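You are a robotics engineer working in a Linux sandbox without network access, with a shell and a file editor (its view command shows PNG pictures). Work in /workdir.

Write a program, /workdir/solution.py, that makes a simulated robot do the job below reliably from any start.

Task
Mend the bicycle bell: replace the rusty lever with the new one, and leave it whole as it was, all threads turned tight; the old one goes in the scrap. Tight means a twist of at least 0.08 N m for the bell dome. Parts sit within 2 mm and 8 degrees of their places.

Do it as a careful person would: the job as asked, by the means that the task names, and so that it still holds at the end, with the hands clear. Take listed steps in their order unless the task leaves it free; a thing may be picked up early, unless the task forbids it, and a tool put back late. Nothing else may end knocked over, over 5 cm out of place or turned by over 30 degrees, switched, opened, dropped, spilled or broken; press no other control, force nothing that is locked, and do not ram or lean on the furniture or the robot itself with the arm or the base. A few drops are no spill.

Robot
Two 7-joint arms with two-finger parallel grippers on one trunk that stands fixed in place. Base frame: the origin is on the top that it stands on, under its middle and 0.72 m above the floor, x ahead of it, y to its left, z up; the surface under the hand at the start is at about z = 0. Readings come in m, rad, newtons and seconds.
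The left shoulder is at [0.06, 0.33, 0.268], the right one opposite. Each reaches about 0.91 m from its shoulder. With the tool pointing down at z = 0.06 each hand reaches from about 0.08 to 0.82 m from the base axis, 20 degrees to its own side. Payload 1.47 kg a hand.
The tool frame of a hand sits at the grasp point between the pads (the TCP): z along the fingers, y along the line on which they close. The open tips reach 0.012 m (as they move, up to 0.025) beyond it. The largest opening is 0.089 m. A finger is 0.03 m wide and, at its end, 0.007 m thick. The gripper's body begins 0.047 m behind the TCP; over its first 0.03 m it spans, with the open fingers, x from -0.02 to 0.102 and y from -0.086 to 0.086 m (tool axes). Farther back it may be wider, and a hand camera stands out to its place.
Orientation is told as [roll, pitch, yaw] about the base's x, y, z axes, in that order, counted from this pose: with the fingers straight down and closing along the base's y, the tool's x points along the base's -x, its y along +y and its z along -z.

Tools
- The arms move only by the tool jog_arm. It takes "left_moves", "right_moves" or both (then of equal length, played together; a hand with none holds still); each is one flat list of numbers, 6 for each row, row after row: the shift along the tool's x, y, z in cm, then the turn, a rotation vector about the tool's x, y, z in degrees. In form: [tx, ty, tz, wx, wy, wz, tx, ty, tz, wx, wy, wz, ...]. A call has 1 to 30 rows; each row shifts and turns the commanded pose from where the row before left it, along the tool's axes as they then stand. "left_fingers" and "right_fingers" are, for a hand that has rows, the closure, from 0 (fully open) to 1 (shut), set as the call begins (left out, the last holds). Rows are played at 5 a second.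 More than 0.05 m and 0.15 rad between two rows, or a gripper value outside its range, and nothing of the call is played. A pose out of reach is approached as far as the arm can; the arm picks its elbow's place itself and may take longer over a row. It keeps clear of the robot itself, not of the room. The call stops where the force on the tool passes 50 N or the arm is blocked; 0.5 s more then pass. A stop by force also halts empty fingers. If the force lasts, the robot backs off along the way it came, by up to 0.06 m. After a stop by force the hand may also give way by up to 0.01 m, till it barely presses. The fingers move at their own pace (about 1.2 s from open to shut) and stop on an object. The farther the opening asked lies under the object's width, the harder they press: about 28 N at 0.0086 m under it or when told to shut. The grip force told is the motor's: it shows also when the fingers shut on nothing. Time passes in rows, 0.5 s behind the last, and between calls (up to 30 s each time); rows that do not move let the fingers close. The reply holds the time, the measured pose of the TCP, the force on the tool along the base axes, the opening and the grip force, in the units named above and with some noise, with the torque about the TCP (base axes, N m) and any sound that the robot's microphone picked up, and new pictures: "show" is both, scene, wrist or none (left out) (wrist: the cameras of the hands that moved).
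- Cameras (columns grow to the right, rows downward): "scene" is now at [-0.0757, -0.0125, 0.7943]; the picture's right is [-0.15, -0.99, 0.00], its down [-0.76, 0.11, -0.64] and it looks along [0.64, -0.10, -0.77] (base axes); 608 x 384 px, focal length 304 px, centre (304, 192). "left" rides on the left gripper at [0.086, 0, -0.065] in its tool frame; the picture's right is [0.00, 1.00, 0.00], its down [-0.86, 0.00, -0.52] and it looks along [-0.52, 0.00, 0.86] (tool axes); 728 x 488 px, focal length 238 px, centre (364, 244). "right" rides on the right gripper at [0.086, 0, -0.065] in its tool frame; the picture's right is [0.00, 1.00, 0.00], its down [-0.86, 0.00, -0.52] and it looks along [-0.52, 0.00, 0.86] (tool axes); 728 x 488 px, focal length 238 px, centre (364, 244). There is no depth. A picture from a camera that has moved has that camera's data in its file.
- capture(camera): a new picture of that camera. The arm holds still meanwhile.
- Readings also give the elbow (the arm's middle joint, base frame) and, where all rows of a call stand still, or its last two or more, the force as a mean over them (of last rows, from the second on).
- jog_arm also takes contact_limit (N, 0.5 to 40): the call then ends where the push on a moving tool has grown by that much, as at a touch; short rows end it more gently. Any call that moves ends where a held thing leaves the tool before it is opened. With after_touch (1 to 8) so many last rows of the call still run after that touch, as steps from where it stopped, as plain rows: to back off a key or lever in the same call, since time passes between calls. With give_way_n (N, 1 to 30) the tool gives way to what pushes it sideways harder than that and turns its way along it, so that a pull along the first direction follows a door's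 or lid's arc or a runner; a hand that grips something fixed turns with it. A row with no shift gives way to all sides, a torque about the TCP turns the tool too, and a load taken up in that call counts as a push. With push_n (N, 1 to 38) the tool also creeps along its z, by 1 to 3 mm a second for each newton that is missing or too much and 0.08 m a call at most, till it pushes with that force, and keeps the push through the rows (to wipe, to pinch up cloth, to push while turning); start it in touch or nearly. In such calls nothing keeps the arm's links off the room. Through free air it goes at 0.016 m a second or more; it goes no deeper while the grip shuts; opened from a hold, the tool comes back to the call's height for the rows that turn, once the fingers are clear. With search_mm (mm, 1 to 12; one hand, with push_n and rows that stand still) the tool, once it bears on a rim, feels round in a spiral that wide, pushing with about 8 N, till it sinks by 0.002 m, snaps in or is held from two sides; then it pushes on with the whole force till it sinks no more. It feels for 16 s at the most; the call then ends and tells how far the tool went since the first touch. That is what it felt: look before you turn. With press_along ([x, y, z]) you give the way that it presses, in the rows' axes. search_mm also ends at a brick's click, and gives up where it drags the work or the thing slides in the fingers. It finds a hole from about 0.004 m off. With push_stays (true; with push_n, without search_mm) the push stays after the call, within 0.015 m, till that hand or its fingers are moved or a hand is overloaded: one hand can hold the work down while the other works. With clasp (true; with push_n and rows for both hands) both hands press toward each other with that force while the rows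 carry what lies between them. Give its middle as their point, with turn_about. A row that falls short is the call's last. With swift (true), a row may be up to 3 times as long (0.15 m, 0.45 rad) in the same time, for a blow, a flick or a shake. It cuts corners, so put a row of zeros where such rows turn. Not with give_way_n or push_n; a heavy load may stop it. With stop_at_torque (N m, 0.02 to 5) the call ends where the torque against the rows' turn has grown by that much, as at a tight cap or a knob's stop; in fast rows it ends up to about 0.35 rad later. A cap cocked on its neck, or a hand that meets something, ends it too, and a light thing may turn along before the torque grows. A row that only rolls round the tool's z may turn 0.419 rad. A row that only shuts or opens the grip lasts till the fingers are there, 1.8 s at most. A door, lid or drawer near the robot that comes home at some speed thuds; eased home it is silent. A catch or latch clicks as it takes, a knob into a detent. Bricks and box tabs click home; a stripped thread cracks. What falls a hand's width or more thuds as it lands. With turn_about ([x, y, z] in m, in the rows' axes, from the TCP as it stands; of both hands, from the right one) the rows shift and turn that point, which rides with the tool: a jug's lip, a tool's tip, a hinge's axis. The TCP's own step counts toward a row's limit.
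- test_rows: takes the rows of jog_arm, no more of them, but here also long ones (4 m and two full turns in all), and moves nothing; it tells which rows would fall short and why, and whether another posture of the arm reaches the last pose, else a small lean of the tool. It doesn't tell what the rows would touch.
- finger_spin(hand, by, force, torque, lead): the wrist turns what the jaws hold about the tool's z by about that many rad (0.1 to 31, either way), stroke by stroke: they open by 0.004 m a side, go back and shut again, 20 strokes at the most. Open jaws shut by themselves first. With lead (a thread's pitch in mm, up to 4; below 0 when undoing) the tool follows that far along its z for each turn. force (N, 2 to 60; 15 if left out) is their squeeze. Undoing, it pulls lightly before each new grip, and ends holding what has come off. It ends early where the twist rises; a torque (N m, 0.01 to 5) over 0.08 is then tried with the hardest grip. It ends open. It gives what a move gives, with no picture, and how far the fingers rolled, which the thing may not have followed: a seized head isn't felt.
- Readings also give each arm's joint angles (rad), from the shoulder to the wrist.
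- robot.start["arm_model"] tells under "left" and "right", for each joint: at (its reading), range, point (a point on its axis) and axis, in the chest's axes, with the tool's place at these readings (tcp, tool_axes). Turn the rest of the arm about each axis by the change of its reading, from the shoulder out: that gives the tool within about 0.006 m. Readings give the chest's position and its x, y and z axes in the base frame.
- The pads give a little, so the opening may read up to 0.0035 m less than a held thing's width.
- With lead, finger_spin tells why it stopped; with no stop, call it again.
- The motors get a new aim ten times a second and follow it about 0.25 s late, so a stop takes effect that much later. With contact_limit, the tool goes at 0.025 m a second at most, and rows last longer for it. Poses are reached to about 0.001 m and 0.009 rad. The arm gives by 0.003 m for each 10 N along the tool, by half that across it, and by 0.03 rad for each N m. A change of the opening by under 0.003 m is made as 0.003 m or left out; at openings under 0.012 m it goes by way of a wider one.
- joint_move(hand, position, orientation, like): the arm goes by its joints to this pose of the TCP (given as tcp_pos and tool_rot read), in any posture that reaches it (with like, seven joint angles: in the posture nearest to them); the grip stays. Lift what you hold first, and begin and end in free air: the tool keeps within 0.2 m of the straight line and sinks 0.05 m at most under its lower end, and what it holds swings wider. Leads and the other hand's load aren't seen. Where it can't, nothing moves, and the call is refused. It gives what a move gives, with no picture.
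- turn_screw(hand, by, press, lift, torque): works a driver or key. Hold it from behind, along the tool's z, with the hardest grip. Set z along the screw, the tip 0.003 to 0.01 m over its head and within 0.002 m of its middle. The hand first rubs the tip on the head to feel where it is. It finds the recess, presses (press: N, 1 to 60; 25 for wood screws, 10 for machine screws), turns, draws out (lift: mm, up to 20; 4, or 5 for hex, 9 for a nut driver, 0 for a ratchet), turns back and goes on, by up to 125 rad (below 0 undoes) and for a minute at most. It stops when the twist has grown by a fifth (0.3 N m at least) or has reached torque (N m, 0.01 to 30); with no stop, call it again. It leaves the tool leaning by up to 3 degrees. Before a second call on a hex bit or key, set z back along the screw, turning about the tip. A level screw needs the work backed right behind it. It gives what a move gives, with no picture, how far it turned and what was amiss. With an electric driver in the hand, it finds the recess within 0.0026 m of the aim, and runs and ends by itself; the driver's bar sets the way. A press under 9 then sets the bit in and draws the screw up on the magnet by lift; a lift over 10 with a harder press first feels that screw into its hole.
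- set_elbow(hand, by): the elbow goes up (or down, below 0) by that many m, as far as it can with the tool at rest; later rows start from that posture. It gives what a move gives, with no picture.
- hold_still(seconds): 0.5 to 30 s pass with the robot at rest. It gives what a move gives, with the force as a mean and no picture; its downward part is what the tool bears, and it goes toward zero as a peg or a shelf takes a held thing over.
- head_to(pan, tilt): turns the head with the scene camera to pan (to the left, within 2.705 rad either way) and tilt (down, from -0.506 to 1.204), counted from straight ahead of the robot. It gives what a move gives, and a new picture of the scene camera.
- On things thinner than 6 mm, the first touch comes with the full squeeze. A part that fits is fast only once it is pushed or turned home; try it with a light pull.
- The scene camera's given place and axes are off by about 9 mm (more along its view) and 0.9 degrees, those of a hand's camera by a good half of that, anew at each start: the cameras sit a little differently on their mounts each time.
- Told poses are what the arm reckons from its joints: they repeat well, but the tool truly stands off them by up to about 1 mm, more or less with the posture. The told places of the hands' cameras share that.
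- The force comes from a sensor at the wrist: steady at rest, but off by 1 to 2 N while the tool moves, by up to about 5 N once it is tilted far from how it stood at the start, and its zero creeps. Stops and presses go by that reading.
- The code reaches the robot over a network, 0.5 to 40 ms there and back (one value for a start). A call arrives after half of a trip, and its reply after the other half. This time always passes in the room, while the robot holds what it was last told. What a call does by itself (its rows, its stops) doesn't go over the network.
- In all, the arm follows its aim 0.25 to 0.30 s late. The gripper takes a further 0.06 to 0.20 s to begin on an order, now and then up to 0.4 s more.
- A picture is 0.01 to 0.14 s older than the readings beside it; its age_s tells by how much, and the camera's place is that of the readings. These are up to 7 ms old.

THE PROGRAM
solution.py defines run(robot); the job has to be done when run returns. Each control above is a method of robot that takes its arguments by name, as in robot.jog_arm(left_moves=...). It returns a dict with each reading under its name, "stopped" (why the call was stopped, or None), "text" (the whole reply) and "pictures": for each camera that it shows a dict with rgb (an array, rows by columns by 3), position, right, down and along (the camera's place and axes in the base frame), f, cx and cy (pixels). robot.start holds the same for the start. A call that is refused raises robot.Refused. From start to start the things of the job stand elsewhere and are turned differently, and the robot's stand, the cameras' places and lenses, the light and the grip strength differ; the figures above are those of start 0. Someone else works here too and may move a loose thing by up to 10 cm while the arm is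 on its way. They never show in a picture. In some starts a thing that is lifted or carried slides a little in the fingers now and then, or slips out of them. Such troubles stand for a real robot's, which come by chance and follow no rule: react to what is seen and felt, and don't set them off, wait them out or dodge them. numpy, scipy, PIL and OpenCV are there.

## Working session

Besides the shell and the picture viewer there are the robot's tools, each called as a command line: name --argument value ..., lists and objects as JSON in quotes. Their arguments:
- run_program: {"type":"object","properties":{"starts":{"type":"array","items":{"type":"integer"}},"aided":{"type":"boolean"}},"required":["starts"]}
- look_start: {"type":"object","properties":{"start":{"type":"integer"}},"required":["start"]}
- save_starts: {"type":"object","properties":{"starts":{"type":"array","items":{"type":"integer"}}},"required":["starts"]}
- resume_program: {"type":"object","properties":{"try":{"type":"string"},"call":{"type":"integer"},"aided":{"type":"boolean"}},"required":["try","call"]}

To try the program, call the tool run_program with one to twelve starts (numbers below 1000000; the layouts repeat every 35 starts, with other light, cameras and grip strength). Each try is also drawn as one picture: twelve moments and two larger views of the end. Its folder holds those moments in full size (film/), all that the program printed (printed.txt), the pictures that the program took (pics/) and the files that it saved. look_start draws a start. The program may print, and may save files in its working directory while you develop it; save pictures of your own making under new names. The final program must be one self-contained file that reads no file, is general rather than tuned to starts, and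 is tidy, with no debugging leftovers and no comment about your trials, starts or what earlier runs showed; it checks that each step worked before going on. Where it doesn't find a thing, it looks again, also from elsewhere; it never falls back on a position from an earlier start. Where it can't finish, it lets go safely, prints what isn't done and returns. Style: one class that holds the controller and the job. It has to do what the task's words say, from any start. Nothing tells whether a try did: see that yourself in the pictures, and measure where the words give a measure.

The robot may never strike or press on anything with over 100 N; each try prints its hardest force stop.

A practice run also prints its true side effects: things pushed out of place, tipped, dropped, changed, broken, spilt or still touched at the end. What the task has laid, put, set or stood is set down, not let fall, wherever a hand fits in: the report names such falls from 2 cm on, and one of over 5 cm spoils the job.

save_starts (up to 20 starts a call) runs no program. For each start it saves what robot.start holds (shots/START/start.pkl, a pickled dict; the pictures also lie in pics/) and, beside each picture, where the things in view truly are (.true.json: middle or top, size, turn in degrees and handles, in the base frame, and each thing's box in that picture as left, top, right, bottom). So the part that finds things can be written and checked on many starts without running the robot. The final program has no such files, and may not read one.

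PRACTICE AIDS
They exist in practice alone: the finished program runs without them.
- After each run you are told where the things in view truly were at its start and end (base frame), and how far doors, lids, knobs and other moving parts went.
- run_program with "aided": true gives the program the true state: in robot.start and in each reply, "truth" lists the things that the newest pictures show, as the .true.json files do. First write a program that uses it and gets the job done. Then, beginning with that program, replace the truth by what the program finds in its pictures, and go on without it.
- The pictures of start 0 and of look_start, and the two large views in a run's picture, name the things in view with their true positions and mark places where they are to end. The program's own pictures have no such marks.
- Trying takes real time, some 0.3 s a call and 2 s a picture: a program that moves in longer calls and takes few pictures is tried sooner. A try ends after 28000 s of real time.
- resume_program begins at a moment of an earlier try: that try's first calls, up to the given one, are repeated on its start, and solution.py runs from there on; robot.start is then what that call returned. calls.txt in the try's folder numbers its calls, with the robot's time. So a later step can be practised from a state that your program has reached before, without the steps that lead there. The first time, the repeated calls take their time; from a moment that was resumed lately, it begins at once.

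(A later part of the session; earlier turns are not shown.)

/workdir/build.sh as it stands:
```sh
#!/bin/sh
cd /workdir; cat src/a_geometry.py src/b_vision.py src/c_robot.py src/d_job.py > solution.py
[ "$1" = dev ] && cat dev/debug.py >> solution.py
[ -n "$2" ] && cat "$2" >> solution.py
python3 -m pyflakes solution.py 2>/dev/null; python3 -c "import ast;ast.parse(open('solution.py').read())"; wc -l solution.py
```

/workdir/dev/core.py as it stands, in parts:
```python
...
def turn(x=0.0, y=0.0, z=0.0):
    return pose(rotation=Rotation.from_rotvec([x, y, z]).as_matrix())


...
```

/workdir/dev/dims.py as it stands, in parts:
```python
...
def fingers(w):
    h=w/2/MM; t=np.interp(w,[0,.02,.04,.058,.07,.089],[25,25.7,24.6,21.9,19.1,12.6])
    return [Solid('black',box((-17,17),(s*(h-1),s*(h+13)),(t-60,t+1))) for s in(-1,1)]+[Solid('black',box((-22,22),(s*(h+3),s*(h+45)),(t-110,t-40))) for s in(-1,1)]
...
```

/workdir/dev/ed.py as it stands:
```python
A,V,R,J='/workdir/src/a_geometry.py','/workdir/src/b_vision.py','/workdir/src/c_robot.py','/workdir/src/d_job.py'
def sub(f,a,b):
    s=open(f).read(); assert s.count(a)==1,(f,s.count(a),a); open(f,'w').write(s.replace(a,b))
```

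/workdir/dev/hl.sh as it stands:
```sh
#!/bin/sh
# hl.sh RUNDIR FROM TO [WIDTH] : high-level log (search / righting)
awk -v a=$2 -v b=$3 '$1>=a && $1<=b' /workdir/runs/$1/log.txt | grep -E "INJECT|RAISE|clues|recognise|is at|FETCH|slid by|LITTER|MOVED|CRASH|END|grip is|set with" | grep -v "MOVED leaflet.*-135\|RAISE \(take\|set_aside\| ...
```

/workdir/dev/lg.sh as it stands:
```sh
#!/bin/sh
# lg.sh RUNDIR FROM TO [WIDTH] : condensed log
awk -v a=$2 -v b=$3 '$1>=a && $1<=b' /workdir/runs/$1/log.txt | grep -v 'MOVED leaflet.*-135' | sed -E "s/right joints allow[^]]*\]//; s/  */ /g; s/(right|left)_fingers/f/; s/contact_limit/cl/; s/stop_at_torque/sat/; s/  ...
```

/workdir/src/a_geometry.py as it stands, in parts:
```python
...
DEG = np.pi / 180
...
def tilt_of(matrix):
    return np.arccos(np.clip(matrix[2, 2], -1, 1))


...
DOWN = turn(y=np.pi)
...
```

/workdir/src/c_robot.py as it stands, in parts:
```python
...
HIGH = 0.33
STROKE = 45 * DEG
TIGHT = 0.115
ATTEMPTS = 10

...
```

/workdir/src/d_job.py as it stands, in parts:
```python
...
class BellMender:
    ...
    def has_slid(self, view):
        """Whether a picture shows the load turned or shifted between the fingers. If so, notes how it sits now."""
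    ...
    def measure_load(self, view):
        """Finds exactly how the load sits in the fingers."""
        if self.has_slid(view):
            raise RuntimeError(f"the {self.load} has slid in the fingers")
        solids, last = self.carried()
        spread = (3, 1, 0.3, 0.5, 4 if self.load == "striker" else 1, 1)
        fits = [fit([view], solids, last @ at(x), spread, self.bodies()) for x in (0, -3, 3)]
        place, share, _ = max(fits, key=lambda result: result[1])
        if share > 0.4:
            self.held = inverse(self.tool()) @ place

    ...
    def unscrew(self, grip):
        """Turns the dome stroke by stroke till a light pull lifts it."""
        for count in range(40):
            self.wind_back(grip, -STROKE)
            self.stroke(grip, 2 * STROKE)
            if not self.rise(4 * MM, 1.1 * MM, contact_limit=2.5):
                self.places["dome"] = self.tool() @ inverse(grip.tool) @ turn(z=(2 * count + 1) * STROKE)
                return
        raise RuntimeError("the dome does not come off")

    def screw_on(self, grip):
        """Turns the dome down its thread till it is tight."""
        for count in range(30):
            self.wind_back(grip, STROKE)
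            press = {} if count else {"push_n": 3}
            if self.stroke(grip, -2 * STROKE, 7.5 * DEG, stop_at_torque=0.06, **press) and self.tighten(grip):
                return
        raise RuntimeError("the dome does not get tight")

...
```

```bash
cd /workdir; grep -n "striker" runs/034_start5/log.txt | awk '$2>=1130 || $1 ~ /:1[0-9][0-9][0-9]/' | cut -c1-220 | tail -20; sh dev/hl.sh 034_start5 100 205 170
```

```text
1831:1485 1879.6  TAKE striker
1832:1485 1879.6   PICK striker
1835:1488 1884.6    CONFIRM striker
1837:1489 1884.6       fit striker v309 share 0.00 (639.9 -159.5 -0.4 y14.5 t0.0) moved [-0.0 0.0 0.0 0.0 0.0 0.0]  TRUE [0.721, -0.13, 0.009] y-164.0 t0
1838:1489 1884.6       fit striker v309 share 0.00 (639.9 -159.5 -0.4 y14.5 t0.0) moved [-0.0 0.0 0.0 0.0 0.0 0.0]  TRUE [0.721, -0.13, 0.009] y-164.0 t0
1840:1489 1884.6    RAISE pick the striker is not where it was
1841:1489 1884.6   RAISE take the striker is not where it was
1842:1489 1884.6  RECOVER striker
1850:1495 1896.6  SEARCH striker
1851:1495 1896.6   INSPECT striker
108 RAISE reach_spot the striker slipped out of the fingers
129 clues striker 0.45(501 -190 4 y-150 t83) 0.38(-190 33 18 y60 t0) 0.32(-147 21 -0 y90 t0) TRUE [0.496,-0.182,0.005] y-158 t84
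144 recognise [16,17,18,19] 0.85 (500 -191 4 y-157 t83)
144 is at (500 -191 4 y22 t83) tilt 84 mid (494 -179 5 y0 t0) False TRUE [0.496,-0.182,0.005] y-158 t84
144 FETCH striker
160 MOVED striker [0.421,-0.14,0.012] -152 12 -> [0.421,-0.142,0.009] -153 2
187 MOVED double gear [0.565,-0.073,0.072] 0 0 -> [0.565,-0.073,0.072] 9 0
202 MOVED striker [0.64,-0.159,0.009] -165 0 -> [0.718,-0.131,0.009] -164 1
203 MOVED striker [0.718,-0.131,0.009] -164 1 -> [0.721,-0.13,0.009] -164 0
```

```bash
cd /workdir; ./build.sh dev; ls runs | tr '\n' ' '; df -h /workdir | tail -1; du -sh runs
```

```text
1712 solution.py
003_start0 004_start13 005_start0 006_start0 007_start0 008_start0 009_start0 010_start0 011_start0 012_start0 013_start9 014_start0 015_start0 016_start0 017_start0 018_start1 018_start2 018_start27 018_start9 020_start14 020_start2 020_start26 020_start27 020_start28 020_start4 020_start5 020_start9 021_start1 021_start2 021_start27 021_start5 021_start7 021_start9 022_start10 022_start12 022_start3 022_start4 022_start6 022_start7 023_start0 024_start0 025_start7 025_start9 026_start7 026_start9 027_start10 027_start3 027_start6 027_start7 028_start7 029_start7 030_start7 031_start7 033_start10 033_start3 033_start6 033_start7 034_start4 034_start5 /dev/vda        252G  2.4G   79G   3% /
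780M	runs
```

run_program --starts '[36,43,44,46,49,50,55,56,64,68,69,48]' --aided true

```text
start 36: the program ran to its end; ended at 438 s after 297 calls; force stops 0; side effects: none; picture: runs/035_start36/film.png
truly, at the start (base frame, m): new lever middle [0.214, -0.209, 0.007], turned -155.0 degrees; bell dome middle [0.28, -0.3, 0.084], turned -90.0 degrees; rusty lever middle [0.252, -0.294, 0.073], turned -90.0 degrees; bikebell scrap top [0.29, -0.56, 0.004], turned -90.0 degrees; leaflet middle [0.56, -0.322, 0.133], turned -75.0 degrees; scrap middle [0.29, -0.56, 0.012], turned -90.0 degrees
truly, at the end (base frame, m): new lever middle [0.252, -0.294, 0.073], turned -90.0 degrees; bell dome middle [0.28, -0.3, 0.084], turned -80.0 degrees; rusty lever middle [0.288, -0.559, 0.011], turned -151.0 degrees; bikebell scrap top [0.29, -0.56, 0.004], turned -90.0 degrees; leaflet middle [0.56, -0.322, 0.133], turned -75.0 degrees; scrap middle [0.29, -0.56, 0.012], turned -90.0 degrees
The bell is mended and the rusty lever is in the scrap.

start 43: the program ran to its end; ended at 476 s after 318 calls; force stops 0; side effects: none; picture: runs/035_start43/film.png
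truly, at the start (base frame, m): new lever middle [0.185, -0.336, 0.007], turned 172.0 degrees; bell dome middle [0.28, -0.3, 0.084], turned -90.0 degrees; rusty lever middle [0.252, -0.294, 0.073], turned -90.0 degrees; bikebell scrap top [0.29, -0.56, 0.004], turned -90.0 degrees; leaflet middle [0.529, -0.359, 0.133], turned -88.0 degrees; scrap middle [0.29, -0.56, 0.012], turned -90.0 degrees
truly, at the end (base frame, m): new lever middle [0.252, -0.294, 0.073], turned -90.0 degrees; bell dome middle [0.28, -0.3, 0.084], turned -81.0 degrees; rusty lever middle [0.289, -0.56, 0.011], turned -151.0 degrees; bikebell scrap top [0.29, -0.56, 0.004], turned -90.0 degrees; leaflet middle [0.529, -0.359, 0.133], turned -88.0 degrees; scrap middle [0.29, -0.56, 0.012], turned -90.0 degrees
The bell is mended and the rusty lever is in the scrap.

start 44: the program ran to its end; ended at 449 s after 297 calls; force stops 0; side effects: none; picture: runs/035_start44/film.png
truly, at the start (base frame, m): new lever middle [0.156, -0.311, 0.007], turned -177.0 degrees; bell dome middle [0.28, -0.3, 0.084], turned -90.0 degrees; rusty lever middle [0.252, -0.294, 0.073], turned -90.0 degrees; bikebell scrap top [0.29, -0.56, 0.004], turned -90.0 degrees; leaflet middle [0.475, -0.264, 0.133], turned -95.0 degrees; scrap middle [0.29, -0.56, 0.012], turned -90.0 degrees
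truly, at the end (base frame, m): new lever middle [0.252, -0.294, 0.073], turned -90.0 degrees; bell dome middle [0.28, -0.3, 0.084], turned -80.0 degrees; rusty lever middle [0.288, -0.559, 0.011], turned -151.0 degrees; bikebell scrap top [0.29, -0.56, 0.004], turned -90.0 degrees; leaflet middle [0.475, -0.264, 0.133], turned -95.0 degrees; scrap middle [0.29, -0.56, 0.012], turned -90.0 degrees
The bell is mended and the rusty lever is in the scrap.

start 46: the program ran to its end; ended at 523 s after 360 calls; force stops 0; side effects: none; picture: runs/035_start46/film.png
truly, at the start (base frame, m): new lever middle [0.165, -0.176, 0.007], turned 25.0 degrees; bell dome middle [0.28, -0.3, 0.084], turned -90.0 degrees; rusty lever middle [0.252, -0.294, 0.073], turned -90.0 degrees; bikebell scrap top [0.29, -0.56, 0.004], turned -90.0 degrees; leaflet middle [0.548, -0.291, 0.133], turned -91.0 degrees; scrap middle [0.29, -0.56, 0.012], turned -90.0 degrees
truly, at the end (base frame, m): new lever middle [0.252, -0.294, 0.073], turned -90.0 degrees; bell dome middle [0.28, -0.3, 0.084], turned -81.0 degrees; rusty lever middle [0.289, -0.56, 0.011], turned -152.0 degrees; bikebell scrap top [0.29, -0.56, 0.004], turned -90.0 degrees; leaflet middle [0.548, -0.291, 0.133], turned -91.0 degrees; scrap middle [0.29, -0.56, 0.012], turned -90.0 degrees
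Mishap: the new lever is not where it was.
The bell is mended and the rusty lever is in the scrap.

start 49: the program ran to its end; ended at 620 s after 431 calls; force stops 0; side effects: none; picture: runs/035_start49/film.png
truly, at the start (base frame, m): new lever middle [0.11, -0.175, 0.007], turned 134.0 degrees; bell dome middle [0.28, -0.3, 0.084], turned -90.0 degrees; rusty lever middle [0.252, -0.294, 0.073], turned -90.0 degrees; bikebell scrap top [0.29, -0.56, 0.004], turned -90.0 degrees; scrap middle [0.29, -0.56, 0.012], turned -90.0 degrees; leaflet middle [0.539, -0.274, 0.133], turned -75.0 degrees
truly, at the end (base frame, m): new lever middle [0.252, -0.294, 0.073], turned -90.0 degrees; bell dome middle [0.28, -0.3, 0.084], turned -65.0 degrees; rusty lever middle [0.288, -0.559, 0.011], turned -152.0 degrees; bikebell scrap top [0.29, -0.56, 0.004], turned -90.0 degrees; leaflet middle [0.539, -0.274, 0.133], turned -75.0 degrees; scrap middle [0.29, -0.56, 0.012], turned -90.0 degrees
Mishap: the dome slipped out of the fingers.
Mishap: the striker has slid in the fingers.
Mishap: the striker has slid in the fingers.
Mishap: the striker has slid in the fingers.
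The bell is mended and the rusty lever is in the scrap.

start 50: the program ran to its end; ended at 504 s after 328 calls; force stops 0; side effects: none; picture: runs/035_start50/film.png
truly, at the start (base frame, m): new lever middle [0.247, -0.213, 0.007], turned -7.0 degrees; bell dome middle [0.28, -0.3, 0.084], turned -90.0 degrees; rusty lever middle [0.252, -0.294, 0.073], turned -90.0 degrees; bikebell scrap top [0.29, -0.56, 0.004], turned -90.0 degrees; scrap middle [0.29, -0.56, 0.012], turned -90.0 degrees; leaflet middle [0.583, -0.386, 0.133], turned -103.0 degrees
truly, at the end (base frame, m): new lever middle [0.252, -0.294, 0.073], turned -90.0 degrees; bell dome middle [0.28, -0.3, 0.084], turned -81.0 degrees; rusty lever middle [0.289, -0.56, 0.011], turned -151.0 degrees; bikebell scrap top [0.29, -0.56, 0.004], turned -90.0 degrees; scrap middle [0.29, -0.56, 0.012], turned -90.0 degrees; leaflet middle [0.583, -0.386, 0.133], turned -103.0 degrees
Mishap: the new lever slipped out of the fingers.
The bell is mended and the rusty lever is in the scrap.

start 55: the program ran to its end; ended at 462 s after 318 calls; force stops 0; side effects: none; picture: runs/035_start55/film.png
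truly, at the start (base frame, m): new lever middle [0.178, -0.225, 0.007], turned 97.0 degrees; bell dome middle [0.28, -0.3, 0.084], turned -90.0 degrees; rusty lever middle [0.252, -0.294, 0.073], turned -90.0 degrees; bikebell scrap top [0.29, -0.56, 0.004], turned -90.0 degrees; leaflet middle [0.537, -0.409, 0.133], turned -96.0 degrees; scrap middle [0.29, -0.56, 0.012], turned -90.0 degrees
truly, at the end (base frame, m): new lever middle [0.252, -0.294, 0.073], turned -90.0 degrees; bell dome middle [0.28, -0.3, 0.084], turned -81.0 degrees; rusty lever middle [0.289, -0.559, 0.011], turned -151.0 degrees; bikebell scrap top [0.29, -0.56, 0.004], turned -90.0 degrees; leaflet middle [0.537, -0.409, 0.133], turned -96.0 degrees; scrap middle [0.29, -0.56, 0.012], turned -90.0 degrees
Mishap: the striker has slid in the fingers.
The bell is mended and the rusty lever is in the scrap.

start 56: the program ran to its end; ended at 430 s after 287 calls; force stops 0; side effects: none; picture: runs/035_start56/film.png
truly, at the start (base frame, m): new lever middle [0.263, -0.188, 0.007], turned -55.0 degrees; bell dome middle [0.28, -0.3, 0.084], turned -90.0 degrees; rusty lever middle [0.252, -0.294, 0.073], turned -90.0 degrees; bikebell scrap top [0.29, -0.56, 0.004], turned -90.0 degrees; leaflet middle [0.487, -0.326, 0.133], turned -93.0 degrees; scrap middle [0.29, -0.56, 0.012], turned -90.0 degrees
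truly, at the end (base frame, m): new lever middle [0.252, -0.294, 0.073], turned -90.0 degrees; bell dome middle [0.28, -0.3, 0.084], turned -85.0 degrees; bikebell scrap top [0.29, -0.56, 0.004], turned -90.0 degrees; leaflet middle [0.487, -0.326, 0.133], turned -93.0 degrees; scrap middle [0.29, -0.56, 0.012], turned -90.0 degrees
The bell is mended and the rusty lever is in the scrap.

start 64: the program ran to its end; ended at 443 s after 297 calls; force stops 0; side effects: none; picture: runs/035_start64/film.png
truly, at the start (base frame, m): new lever middle [0.155, -0.147, 0.007], turned 87.0 degrees; bell dome middle [0.28, -0.3, 0.084], turned -90.0 degrees; rusty lever middle [0.252, -0.294, 0.073], turned -90.0 degrees; bikebell scrap top [0.29, -0.56, 0.004], turned -90.0 degrees; leaflet middle [0.559, -0.38, 0.133], turned -105.0 degrees; scrap middle [0.29, -0.56, 0.012], turned -90.0 degrees
truly, at the end (base frame, m): new lever middle [0.252, -0.294, 0.073], turned -90.0 degrees; bell dome middle [0.28, -0.3, 0.084], turned -81.0 degrees; rusty lever middle [0.288, -0.56, 0.011], turned -150.0 degrees; bikebell scrap top [0.29, -0.56, 0.004], turned -90.0 degrees; leaflet middle [0.559, -0.38, 0.133], turned -105.0 degrees; scrap middle [0.29, -0.56, 0.012], turned -90.0 degrees
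The bell is mended and the rusty lever is in the scrap.

start 68: the program ran to its end; ended at 449 s after 300 calls; force stops 0; side effects: none; picture: runs/035_start68/film.png
truly, at the start (base frame, m): new lever middle [0.188, -0.251, 0.007], turned -21.0 degrees; bell dome middle [0.28, -0.3, 0.084], turned -90.0 degrees; rusty lever middle [0.252, -0.294, 0.073], turned -90.0 degrees; bikebell scrap top [0.29, -0.56, 0.004], turned -90.0 degrees; leaflet middle [0.5, -0.275, 0.133], turned -97.0 degrees; scrap middle [0.29, -0.56, 0.012], turned -90.0 degrees
truly, at the end (base frame, m): new lever middle [0.252, -0.294, 0.073], turned -90.0 degrees; bell dome middle [0.28, -0.3, 0.084], turned -81.0 degrees; rusty lever middle [0.288, -0.56, 0.011], turned -152.0 degrees; bikebell scrap top [0.29, -0.56, 0.004], turned -90.0 degrees; leaflet middle [0.5, -0.275, 0.133], turned -97.0 degrees; scrap middle [0.29, -0.56, 0.012], turned -90.0 degrees
The bell is mended and the rusty lever is in the scrap.

start 69: the program ran to its end; ended at 473 s after 297 calls; force stops 0; side effects: none; picture: runs/035_start69/film.png
truly, at the start (base frame, m): new lever middle [0.155, -0.2, 0.007], turned 6.0 degrees; bell dome middle [0.28, -0.3, 0.084], turned -90.0 degrees; bikebell scrap top [0.29, -0.56, 0.004], turned -90.0 degrees; leaflet middle [0.466, -0.206, 0.133], turned -98.0 degrees; scrap middle [0.29, -0.56, 0.012], turned -90.0 degrees
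truly, at the end (base frame, m): new lever middle [0.252, -0.295, 0.073], turned -89.0 degrees; bell dome middle [0.28, -0.3, 0.084], turned -89.0 degrees; rusty lever middle [0.288, -0.559, 0.011], turned -151.0 degrees; bikebell scrap top [0.29, -0.56, 0.004], turned -90.0 degrees; leaflet middle [0.466, -0.206, 0.133], turned -98.0 degrees; scrap middle [0.29, -0.56, 0.012], turned -90.0 degrees
The bell is mended and the rusty lever is in the scrap.

start 48: the program ran to its end; ended at 428 s after 282 calls; force stops 0; side effects: none; picture: runs/035_start48/film.png
truly, at the start (base frame, m): new lever middle [0.363, -0.376, 0.007], turned 114.0 degrees; bell dome middle [0.28, -0.3, 0.084], turned -90.0 degrees; rusty lever middle [0.252, -0.294, 0.073], turned -90.0 degrees; bikebell scrap top [0.29, -0.56, 0.004], turned -90.0 degrees; leaflet middle [0.6, -0.359, 0.133], turned -85.0 degrees; scrap middle [0.29, -0.56, 0.012], turned -90.0 degrees
truly, at the end (base frame, m): new lever middle [0.252, -0.294, 0.073], turned -91.0 degrees; bell dome middle [0.28, -0.3, 0.084], turned -81.0 degrees; rusty lever middle [0.287, -0.559, 0.011], turned -151.0 degrees; bikebell scrap top [0.29, -0.56, 0.004], turned -90.0 degrees; scrap middle [0.29, -0.56, 0.012], turned -90.0 degrees; leaflet middle [0.6, -0.359, 0.133], turned -85.0 degrees
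The bell is mended and the rusty lever is in the scrap.
```

```bash
cd /workdir; for s in 36 49 69; do echo == $s; n=$(grep -n "TIGHTEN" runs/035_start$s/log.txt | head -1 | cut -d: -f1); tail -n +$((n-3)) runs/035_start$s/log.txt | grep -v "MOVED leaflet" | sed -E "s/  */ /g; s/(right|left)_fingers/f/; s/stop_at_torque/sat/; s/ jog_a//; s/'//g; s/ el -?[0-9]+ / /" | cut -c1-130 | head -24; done
```

```text
== 36
 274 408.5 . r 5 {f: 0.24} (279.2 -299.6 95.3 y-154.8 t0.2) F [ 0. -0.1 -0.3] Tz -0.01 w67.5 
 275 409.2 . r 1 (280.4 -300.3 95.8 y-155.1 t0.2) F [ 0. 0.2 -0.3] Tz 0.01 w67.5 
 276 413.9 . r 13 {sat: 0.06, f: 0.47} (280.0 -300.2 95.7 y134.2 t0.4) F [-0.2 0.6 -0.1] Tz -0.06 w57.6 stopped in row 12 (right h
 276 413.9 TIGHTEN
 277 415.9 . r 5 {f: 0.24} (280.1 -300.3 95.5 y-154.7 t0.4) F [-0.2 0. -0.1] Tz 0.01 w67.5 
 278 416.7 . r 1 (279.9 -300.4 95.4 y-155.0 t0.4) F [0.2 0. 0. ] Tz 0.0 w67.5 
 279 417.4 . r 1 (280.0 -300.4 95.4 y-155.0 t0.4) F [-0.1 0. 0. ] Tz 0.01 w67.5 
 280 419.0 . r 2 {f: 0.47} (279.9 -300.1 95.6 y-156.7 t0.4) F [-0.1 0.5 0.1] Tz 0.08 w57.9 
 281 420.1 . r 2 {f: 0.47} (279.9 -300.1 95.6 y-158.7 t0.4) F [-0.3 -0.1 -0.1] Tz 0.1 w57.9 
 282 421.0 . r 2 {f: 0.47} (279.9 -300.1 95.6 y-160.6 t0.4) F [ 0.3 -0.1 0. ] Tz 0.09 w57.9 
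 283 422.0 . r 2 {f: 0.47} (279.9 -300.1 95.5 y-162.6 t0.4) F [ 0.1 -0.1 0.1] Tz 0.1 w57.9 
 284 422.9 . r 2 {f: 0.47} (279.9 -300.1 95.5 y-164.4 t0.4) F [0. 0.2 0.1] Tz 0.13 w57.9 
 285 423.9 . r 2 {f: 0.47} (279.9 -300.1 95.5 y-166.7 t0.4) F [-0.2 0.1 0.1] Tz 0.14 w57.9 
 285 423.9 -> tighten True
 286 425.1 . r 1 {f: 0.24} (279.9 -300.1 95.5 y-166.7 t0.4) F [-0.1 0.1 -0.1] Tz 0.01 w67.8 
 287 426.2 . r 3 (279.2 -300.0 156.1 y-166.7 t0.3) F [ 0. 0.1 -0.1] Tz -0.01 w67.8 
 287 426.2 FEEL_DOME
 289 429.2 . r 7 {f: 1.0} (280.7 -300.3 141.0 y159.9 t0.2) F [0.1 0. 0.1] Tz 0.01 w0.0 
 290 430.2 . r 2 (280.9 -299.7 140.3 y159.9 t0.2) F [-0.1 0.2 -0.1] Tz 0.01 w0.0 
 291 431.3 . r 3 {contact_limit: 4} (279.6 -300.7 127.0 y159.9 t0.3) F [0.1 0.2 0. ] Tz 0.01 w0.0 
 292 433.6 . r 13 {contact_limit: 2} (279.8 -299.6 120.8 y159.9 t0.3) F [0.1 0. 0.3] Tz 0.01 w0.0 stopped in row 9 (right hand): F
 293 434.5 . r 2 (279.5 -299.6 140.4 y159.9 t0.4) F [ 0. 0.1 -0.2] Tz 0.01 w0.0 
 293 434.5 -> feel_dome 0.0
 293 434.5 STRAIGHTEN new lever
== 49
 409 591.9 . r 13 {sat: 0.06, f: 0.47} (280.0 -299.5 95.3 y114.8 t0.4) F [1.6 6.4 0.1] Tz 0.02 w56.0 
 410 594.2 . r 5 {f: 0.24} (279.5 -301.2 96.1 y-155.1 t0.5) F [-0.7 0. 0.3] Tz 0.0 w67.7 
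 411 598.0 . r 13 {sat: 0.06, f: 0.47} (279.6 -299.7 95.5 y137.9 t0.3) F [-0.3 0.8 0.4] Tz -0.09 w56.0 stopped in row 12 (right ha
 411 598.0 TIGHTEN
 412 599.5 . r 4 {f: 0.24} (279.5 -299.6 95.3 y-154.5 t0.3) F [-0.1 0.1 0.5] Tz -0.01 w67.7 
 413 600.2 . r 1 (279.7 -301.5 96.5 y-155.7 t0.2) F [0.1 0.1 0.3] Tz -0.02 w67.7 
 414 601.0 . r 1 (279.9 -301.5 96.8 y-155.8 t0.2) F [-0.1 0.1 0.2] Tz 0.0 w67.7 
 415 601.7 . r 1 (279.9 -301.4 96.8 y-155.8 t0.2) F [-0.1 0.1 0.2] Tz 0.0 w67.7 
 416 603.0 . r 2 {f: 0.47} (279.9 -301.3 96.9 y-157.3 t0.3) F [-0.4 0. 0.5] Tz 0.09 w57.2 
 417 603.9 . r 2 {f: 0.47} (279.8 -301.2 96.9 y-159.3 t0.2) F [-0.2 0. 0.5] Tz 0.1 w57.2 
 418 604.9 . r 2 {f: 0.47} (279.8 -301.2 96.9 y-161.3 t0.2) F [-0.1 -0.1 0.3] Tz 0.11 w57.2 
 419 605.8 . r 2 {f: 0.47} (279.8 -301.2 96.9 y-163.5 t0.3) F [-0.4 0.8 0. ] Tz 0.12 w57.2 
 419 605.8 -> tighten True
 420 606.9 . r 1 {f: 0.24} (280.2 -301.6 96.8 y-163.5 t0.3) F [-0.3 0.1 0.2] Tz 0.0 w67.7 
 421 608.1 . r 3 (279.6 -301.5 156.4 y-163.6 t0.2) F [ 0. -0.1 0.2] Tz -0.01 w67.7 
 421 608.1 FEEL_DOME
 423 611.2 . r 8 {f: 1.0} (281.0 -301.3 141.7 y159.8 t0.3) F [-0.2 0. 0.4] Tz 0.0 w0.0 
 424 612.2 . r 2 (280.8 -301.2 141.6 y159.9 t0.3) F [-0.3 -0.1 0.3] Tz 0.01 w0.0 
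 425 613.3 . r 3 {contact_limit: 4} (280.0 -301.1 127.2 y159.9 t0.1) F [-0.1 0.1 0.3] Tz 0.0 w0.0 
 426 615.5 . r 12 {contact_limit: 2} (280.3 -301.2 121.4 y159.9 t0.1) F [-0.4 0.3 1. ] Tz 0.0 w0.0 stopped in row 8 (right hand): 
 427 616.4 . r 2 (279.5 -301.3 141.4 y159.3 t0.5) F [-0.2 -0.1 -0.1] Tz 0.0 w0.0 
 427 616.4 -> feel_dome 9.999999999998899e-05
 427 616.4 STRAIGHTEN new lever
 427 616.4 INSTALL new lever
== 69
 274 442.6 . r 13 {sat: 0.06, f: 0.47} (279.9 -300.2 95.9 y114.7 t0.3) F [ 1.5 -3.7 0.1] Tz 0.01 w58.0 
 275 444.8 . r 5 {f: 0.24} (279.6 -299.7 95.9 y-155.2 t0.3) F [0.1 0.1 0.4] Tz -0.01 w68.0 
 276 448.8 . r 13 {sat: 0.06, f: 0.47} (279.9 -300.2 96.1 y132.1 t0.3) F [0.2 0.1 0.2] Tz -0.07 w58.0 stopped in row 12 (right han
 276 448.8 TIGHTEN
 277 450.8 . r 5 {f: 0.24} (279.8 -300.2 95.9 y-154.6 t0.2) F [0.2 0.6 0.2] Tz 0.0 w68.0 
 278 451.6 . r 1 (279.8 -300.2 95.9 y-154.8 t0.3) F [0.1 0.2 0.2] Tz 0.01 w68.0 
 279 452.4 . r 1 (279.8 -300.2 95.8 y-154.9 t0.3) F [0. 0.3 0.3] Tz 0.0 w68.0 
 280 454.0 . r 2 {f: 0.47} (279.7 -300.0 95.9 y-156.8 t0.2) F [-0.2 0. 0.3] Tz 0.08 w56.4 
 281 455.0 . r 2 {f: 0.47} (279.7 -300.0 95.9 y-158.7 t0.1) F [0.2 0.2 0.3] Tz 0.09 w56.4 
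 282 456.0 . r 2 {f: 0.47} (279.7 -300.0 95.9 y-160.7 t0.2) F [0. 0.6 0.4] Tz 0.1 w56.4 
 283 457.0 . r 2 {f: 0.47} (279.7 -300.0 95.9 y-162.6 t0.2) F [-0.2 0.2 0.6] Tz 0.11 w56.4 
 284 458.0 . r 2 {f: 0.47} (279.7 -300.0 95.9 y-164.5 t0.2) F [ 0.1 -0.1 0.3] Tz 0.12 w56.4 
 285 459.0 . r 2 {f: 0.47} (279.7 -300.0 95.9 y-166.6 t0.2) F [0.1 0.3 0.2] Tz 0.14 w56.4 
 285 459.0 -> tighten True
 286 460.4 . r 1 {f: 0.24} (279.7 -300.0 95.9 y-166.7 t0.2) F [0.3 0.1 0.1] Tz 0.0 w68.0 
 287 461.6 . r 3 (279.9 -300.0 156.4 y-166.7 t0.2) F [0. 0. 0.1] Tz -0.01 w68.0 
 287 461.6 FEEL_DOME
 289 464.7 . r 7 {f: 1.0} (279.5 -300.0 140.5 y159.9 t0.2) F [0.1 0.5 0.2] Tz 0.0 w0.0 
 290 465.7 . r 2 (279.5 -300.0 140.7 y160.0 t0.2) F [0.2 0.4 0.1] Tz 0.0 w0.0 
 291 466.9 . r 3 {contact_limit: 4} (280.3 -300.0 126.7 y159.5 t0.3) F [ 0.2 -0.1 0.2] Tz 0.0 w0.0 
 292 469.0 . r 12 {contact_limit: 2} (280.7 -299.8 121.0 y159.6 t0.2) F [-0.1 0.1 0.7] Tz 0.0 w0.0 stopped in row 8 (right hand): 
 293 469.8 . r 1 (279.8 -299.8 140.8 y159.6 t0.2) F [-0.3 0.4 -0.2] Tz 0.0 w0.0 
 293 469.8 -> feel_dome 0.00019999999999997797
 293 469.8 STRAIGHTEN new lever
```

```bash
cd /workdir; grep "rusty lever" runs/035_start56/log.txt | tail -3 | cut -c1-220; for s in 46 49 50 55; do echo == $s; sh dev/hl.sh 035_start$s 0 999 170 | grep -v "^[0-9]* clues \(tray\|new lever\)" | grep -v "MOVED bell dome.* 0 -> .* 0$"; done
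```

```text
 160  224.5   CONFIRM rusty lever
 161  224.5      fit rusty lever v21 share 0.92 (297.2 -568.0 3.6 y97.2 t0.0) moved [-0.1 -0.3 0.0 0.0 0.0 -1.5]  TRUE [0.289, -0.559, 0.011] y-152.0 t0
 161  224.5      fit rusty lever v21 share 0.92 (297.2 -568.1 3.6 y97.2 t0.0) moved [-0.1 -0.3 0.0 0.0 0.0 -1.5]  TRUE [0.289, -0.559, 0.011] y-152.0 t0
== 46
96 slid by [0 0 2 0 -0 0] TRUE [0.379,-0,0.049] y-91 t0
116 LITTERED
158 FETCH new lever
161 MOVED new lever [0.165,-0.176,0.007] 25 0 -> [0.136,-0.184,0.007] 17 0
162 MOVED new lever [0.136,-0.184,0.007] 17 0 -> [0.128,-0.187,0.007] 14 0
163 MOVED new lever [0.128,-0.187,0.007] 14 0 -> [0.108,-0.194,0.007] -2 0
186 recognise [23,24,25,26] 0.00 None
222 recognise [31,32,33,34] 0.84 (105 -183 -0 y-111 t0)
222 is at (105 -183 -0 y-111 t0) tilt 0 mid (108 -194 6 y0 t0) False TRUE [0.108,-0.194,0.007] y-2 t0
222 FETCH new lever
360 END real 594 s cpu 44
== 49
125 recognise [9,10,11,12] 0.82 (283 -291 73 y16 t26)
125 is at (283 -291 73 y-108 t26) tilt 27 mid (283 -289 80 y0 t0) False TRUE [0.283,-0.284,0.084] y0 t27
125 FETCH dome
142 MOVED bell dome [0.381,-0.298,0.022] -20 11 -> [0.381,-0.307,0.013] 0 0
213 FETCH new lever
281 slid by [-2 0 -0 -0 6 -0] TRUE [0.28,-0,0.11] y-90 t6
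281 RAISE measure_load the striker has slid in the fingers
307 slid by [-1 0 -0 -0 4 -0] TRUE [0.28,-0,0.109] y-90 t4
307 RAISE measure_load the striker has slid in the fingers
333 slid by [-1 -0 -0 0 4 -0] TRUE [0.28,-0,0.11] y-90 t4
333 RAISE measure_load the striker has slid in the fingers
431 END real 695 s cpu 41
== 50
97 slid by [0 0 2 1 -0 -0] TRUE [0.382,-0,0.051] y-89 t0
156 FETCH new lever
164 MOVED new lever [0.247,-0.213,0.007] -7 0 -> [0.256,-0.205,0.007] -3 0
186 recognise [22,23,24,25] 0.85 (241 -194 -0 y-81 t0)
186 is at (241 -194 -0 y-81 t0) tilt 0 mid (247 -201 6 y0 t0) False TRUE [0.249,-0.202,0.007] y29 t0
186 FETCH new lever
199 slid by [0 -0 -3 0 -6 -0] TRUE [0.285,-0.139,0.042] y36 t0
205 MOVED new lever [0.285,-0.14,0.01] 38 7 -> [0.285,-0.14,0.007] 38 0
328 END real 583 s cpu 38
== 55
98 slid by [-0 -0 2 0 -0 0] TRUE [0.381,-0.301,0.049] y-91 t0
157 FETCH new lever
221 slid by [-1 -0 -2 0 8 -0] TRUE [0.381,-0.399,0.051] y-111 t9
221 RAISE measure_load the striker has slid in the fingers
318 END real 534 s cpu 26
```

```bash
cd /workdir; sh dev/lg.sh 035_start50 156 166 190 | grep -v "^ *[0-9]* [0-9.]* ~" | head -30; grep -h "held vs grip" runs/035_start{36,46,50,55}/log.txt | cut -c1-90
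```

```text
 156 216.9 look v20
 156 216.9 fit rusty lever v20 share 0.94 (296.6 -568.1 3.3 y98.3 t0.0) moved [-0.8 0.0 0.0 0.0 0.0 -0.4] TRUE [0.289, -0.56, 0.011] y-151.0 t0
 156 216.9 fit rusty lever v20 share 0.93 (296.6 -568.1 3.3 y98.3 t0.0) moved [-0.8 -0.0 0.0 0.0 0.0 -0.4] TRUE [0.289, -0.56, 0.011] y-151.0 t0
 156 216.9 -> confirm True
 156 216.9 INSTALL new lever
 156 216.9 TAKE new lever
 156 216.9 PICK new lever
 156 216.9 -> pick False
 156 216.9 FETCH new lever
 156 216.9 PICK new lever
 158 220.8 . r 12 {f: 0.24} (329.1 -421.4 124.7 y164.7 t4.2) F [0. -0.1 -0.4] Tz 0.0 w67.3 
 159 223.8 . r 12 {f: 0.24} (306.9 -290.1 124.8 y-116.2 t2.1) F [-0.3 0.5 0.] Tz 0.01 w67.3 
 160 226.9 . r 12 {f: 0.24} (246.2 -211.9 67.7 y-50.2 t0.5) F [0.1 0.2 0.2] Tz 0.0 w67.3 
 160 226.9 CONFIRM new lever
 161 226.9 look v21
 161 226.9 fit new lever v21 share 0.86 (245.7 -202.4 -0.7 y-117.0 t0.0) moved [0.6 0.7 0.0 0.0 0.0 0.4] TRUE [0.247, -0.213, 0.007] y-7.0 t0
 161 226.9 fit new lever v21 share 0.86 (245.7 -202.4 -0.7 y-117.0 t0.0) moved [0.6 0.7 0.0 0.0 0.0 0.4] TRUE [0.247, -0.213, 0.007] y-7.0 t0
 161 226.9 -> confirm True
 161 226.9 CLOSE_ON new lever
 162 227.9 . r 1 {f: 0.24} (246.4 -211.5 52.5 y-49.6 t0.2) F [-0.2 0.3 0.1] Tz -0.01 w67.3 
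 163 229.9 . r 7 {cl: 4} (246.7 -213.5 22.9 y-49.6 t0.2) F [0.1 0. 0.1] Tz 0.0 w67.3 
 164 229.9 MOVED new lever [0.247, -0.213, 0.007] -7.0 0 -> [0.256, -0.205, 0.007] -3.0 0
 164 231.8 . r 1 {f: 1.0} (248.6 -212.0 26.0 y-49.7 t0.8) F [-1.2 0.1 9.] Tz -0.02 w38.0 
 165 232.7 . r 3 (246.2 -212.9 48.8 y-49.4 t0.4) F [0. 0.2 0.2] Tz -0.01 w13.2 STOP 2 : the held thing left the tool; the commanded pose is now the measured one TRUE [0.249, -0.202, 0.007] y
 165 232.7 RAISE pick the new lever slipped out of the fingers
 165 232.7 RAISE fetch the new lever slipped out of the fingers
 165 232.7 RAISE take the new lever slipped out of the fingers
 165 232.7 RAISE install the new lever slipped out of the fingers
 165 232.7 RECOVER new lever
 166 233.8 . r 1 {f: 0.73} (246.0 -213.0 48.7 y-49.4 t0.3) F [-0.2 0.3 -0.4] Tz 0.0 w24.5 
 183  247.9    held vs grip [-0.5 0.4 -1.1 -0.1 -0.5 -0.2]
 186  251.5    held vs grip [-0.4 0.3 -1.2 -0.1 -0.5 -0.2]
 202  273.9    held vs grip [-0.4 0.2 -0.1 0.1 0.3 0.2]
 205  276.6    held vs grip [-0.4 0.2 -0.1 0.2 0.3 0.2]
 220  296.8    held vs grip [-0.2 -0.1 0.1 -0.0 -0.1 0.0]
 223  299.8    held vs grip [-0.3 -0.1 0.1 -0.0 0.1 -0.0]
 241  324.3    held vs grip [-0.4 0.1 1.0 -0.2 -0.3 0.3]
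 244  327.0    held vs grip [-0.6 0.0 1.1 -0.5 0.0 0.2]
 247  338.4    held vs grip [0.4 0.1 -0.3 0.2 0.1 0.2]
 251  345.2    held vs grip [0.4 0.2 -0.3 0.1 0.2 0.1]
 267  365.8    held vs grip [-0.1 0.1 0.5 -0.1 0.2 0.3]
 270  368.7    held vs grip [0.1 0.1 0.4 -0.1 0.3 0.2]
 285  387.5    held vs grip [0.1 -0.2 -1.2 -0.1 -0.1 -0.3]
 288  390.5    held vs grip [-0.2 -0.1 -1.3 -0.1 0.3 -0.3]
 306  414.3    held vs grip [0.0 0.1 0.3 -0.2 -0.8 -0.1]
 309  416.9    held vs grip [-0.3 -0.0 0.4 -0.5 -0.2 -0.2]
 217  315.3    held vs grip [0.8 -0.0 -0.5 0.1 -0.1 0.2]
 221  321.6    held vs grip [0.7 -0.0 -0.5 0.0 0.0 0.1]
 236  341.7    held vs grip [1.0 -0.0 0.7 0.3 0.1 -0.3]
 239  344.5    held vs grip [1.1 -0.1 0.7 0.3 0.0 -0.3]
 254  364.1    held vs grip [-1.2 0.0 1.0 -0.0 0.2 0.1]
 257  367.1    held vs grip [-1.6 0.1 1.0 -0.0 1.1 -0.2]
 275  391.3    held vs grip [0.5 -0.2 0.3 -0.3 -1.2 -0.2]
 278  394.1    held vs grip [0.0 -0.4 0.3 -0.4 -0.0 -0.1]
 184  248.4    held vs grip [0.2 0.0 0.6 -0.1 -0.0 -0.1]
 188  256.2    held vs grip [0.3 0.1 0.5 -0.1 -0.1 -0.0]
 203  276.1    held vs grip [-0.7 0.0 0.4 0.2 0.4 -0.3]
 206  278.9    held vs grip [-0.6 0.0 0.5 0.2 0.4 -0.3]
 244  324.4    held vs grip [-0.9 -0.0 -0.6 0.0 0.1 0.0]
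 247  327.4    held vs grip [-1.1 -0.0 -0.6 0.0 0.2 0.0]
 265  351.6    held vs grip [-0.5 0.0 0.5 -0.0 -1.1 -0.3]
 268  354.3    held vs grip [-0.8 -0.2 0.6 -0.3 -0.5 -0.5]
```

```bash
cd /workdir; python3 - <<'E'
exec(open('/workdir/dev/ed.py').read())
sub(J,'''        """Finds exactly how the load sits in the fingers."""
        if self.has_slid(view):
''','''        """Finds exactly how the load sits in the fingers. The hand can make up for a small part's slight lean."""
        if self.has_slid(view) and (self.load == "dome" or tilt_of(DOWN @ self.held) > 10 * DEG):
''')
sub(J,'''        """Turns the dome stroke by stroke till a light pull lifts it."""''','''        """Turns the dome stroke by stroke till a light pull lifts it. Keeps count, so that it can end turned as it was."""''')
sub(J,"turn(z=(2 * count + 1) * STROKE)","turn(z=(2 * count + 1) * STROKE + RESERVE)")
sub(R,"STROKE = 45 * DEG\n","STROKE = 45 * DEG\nRESERVE = 5 * DEG       # of the thread, left unused before its hard stop\n")
E
./build.sh dev
```

```text
1713 solution.py
```

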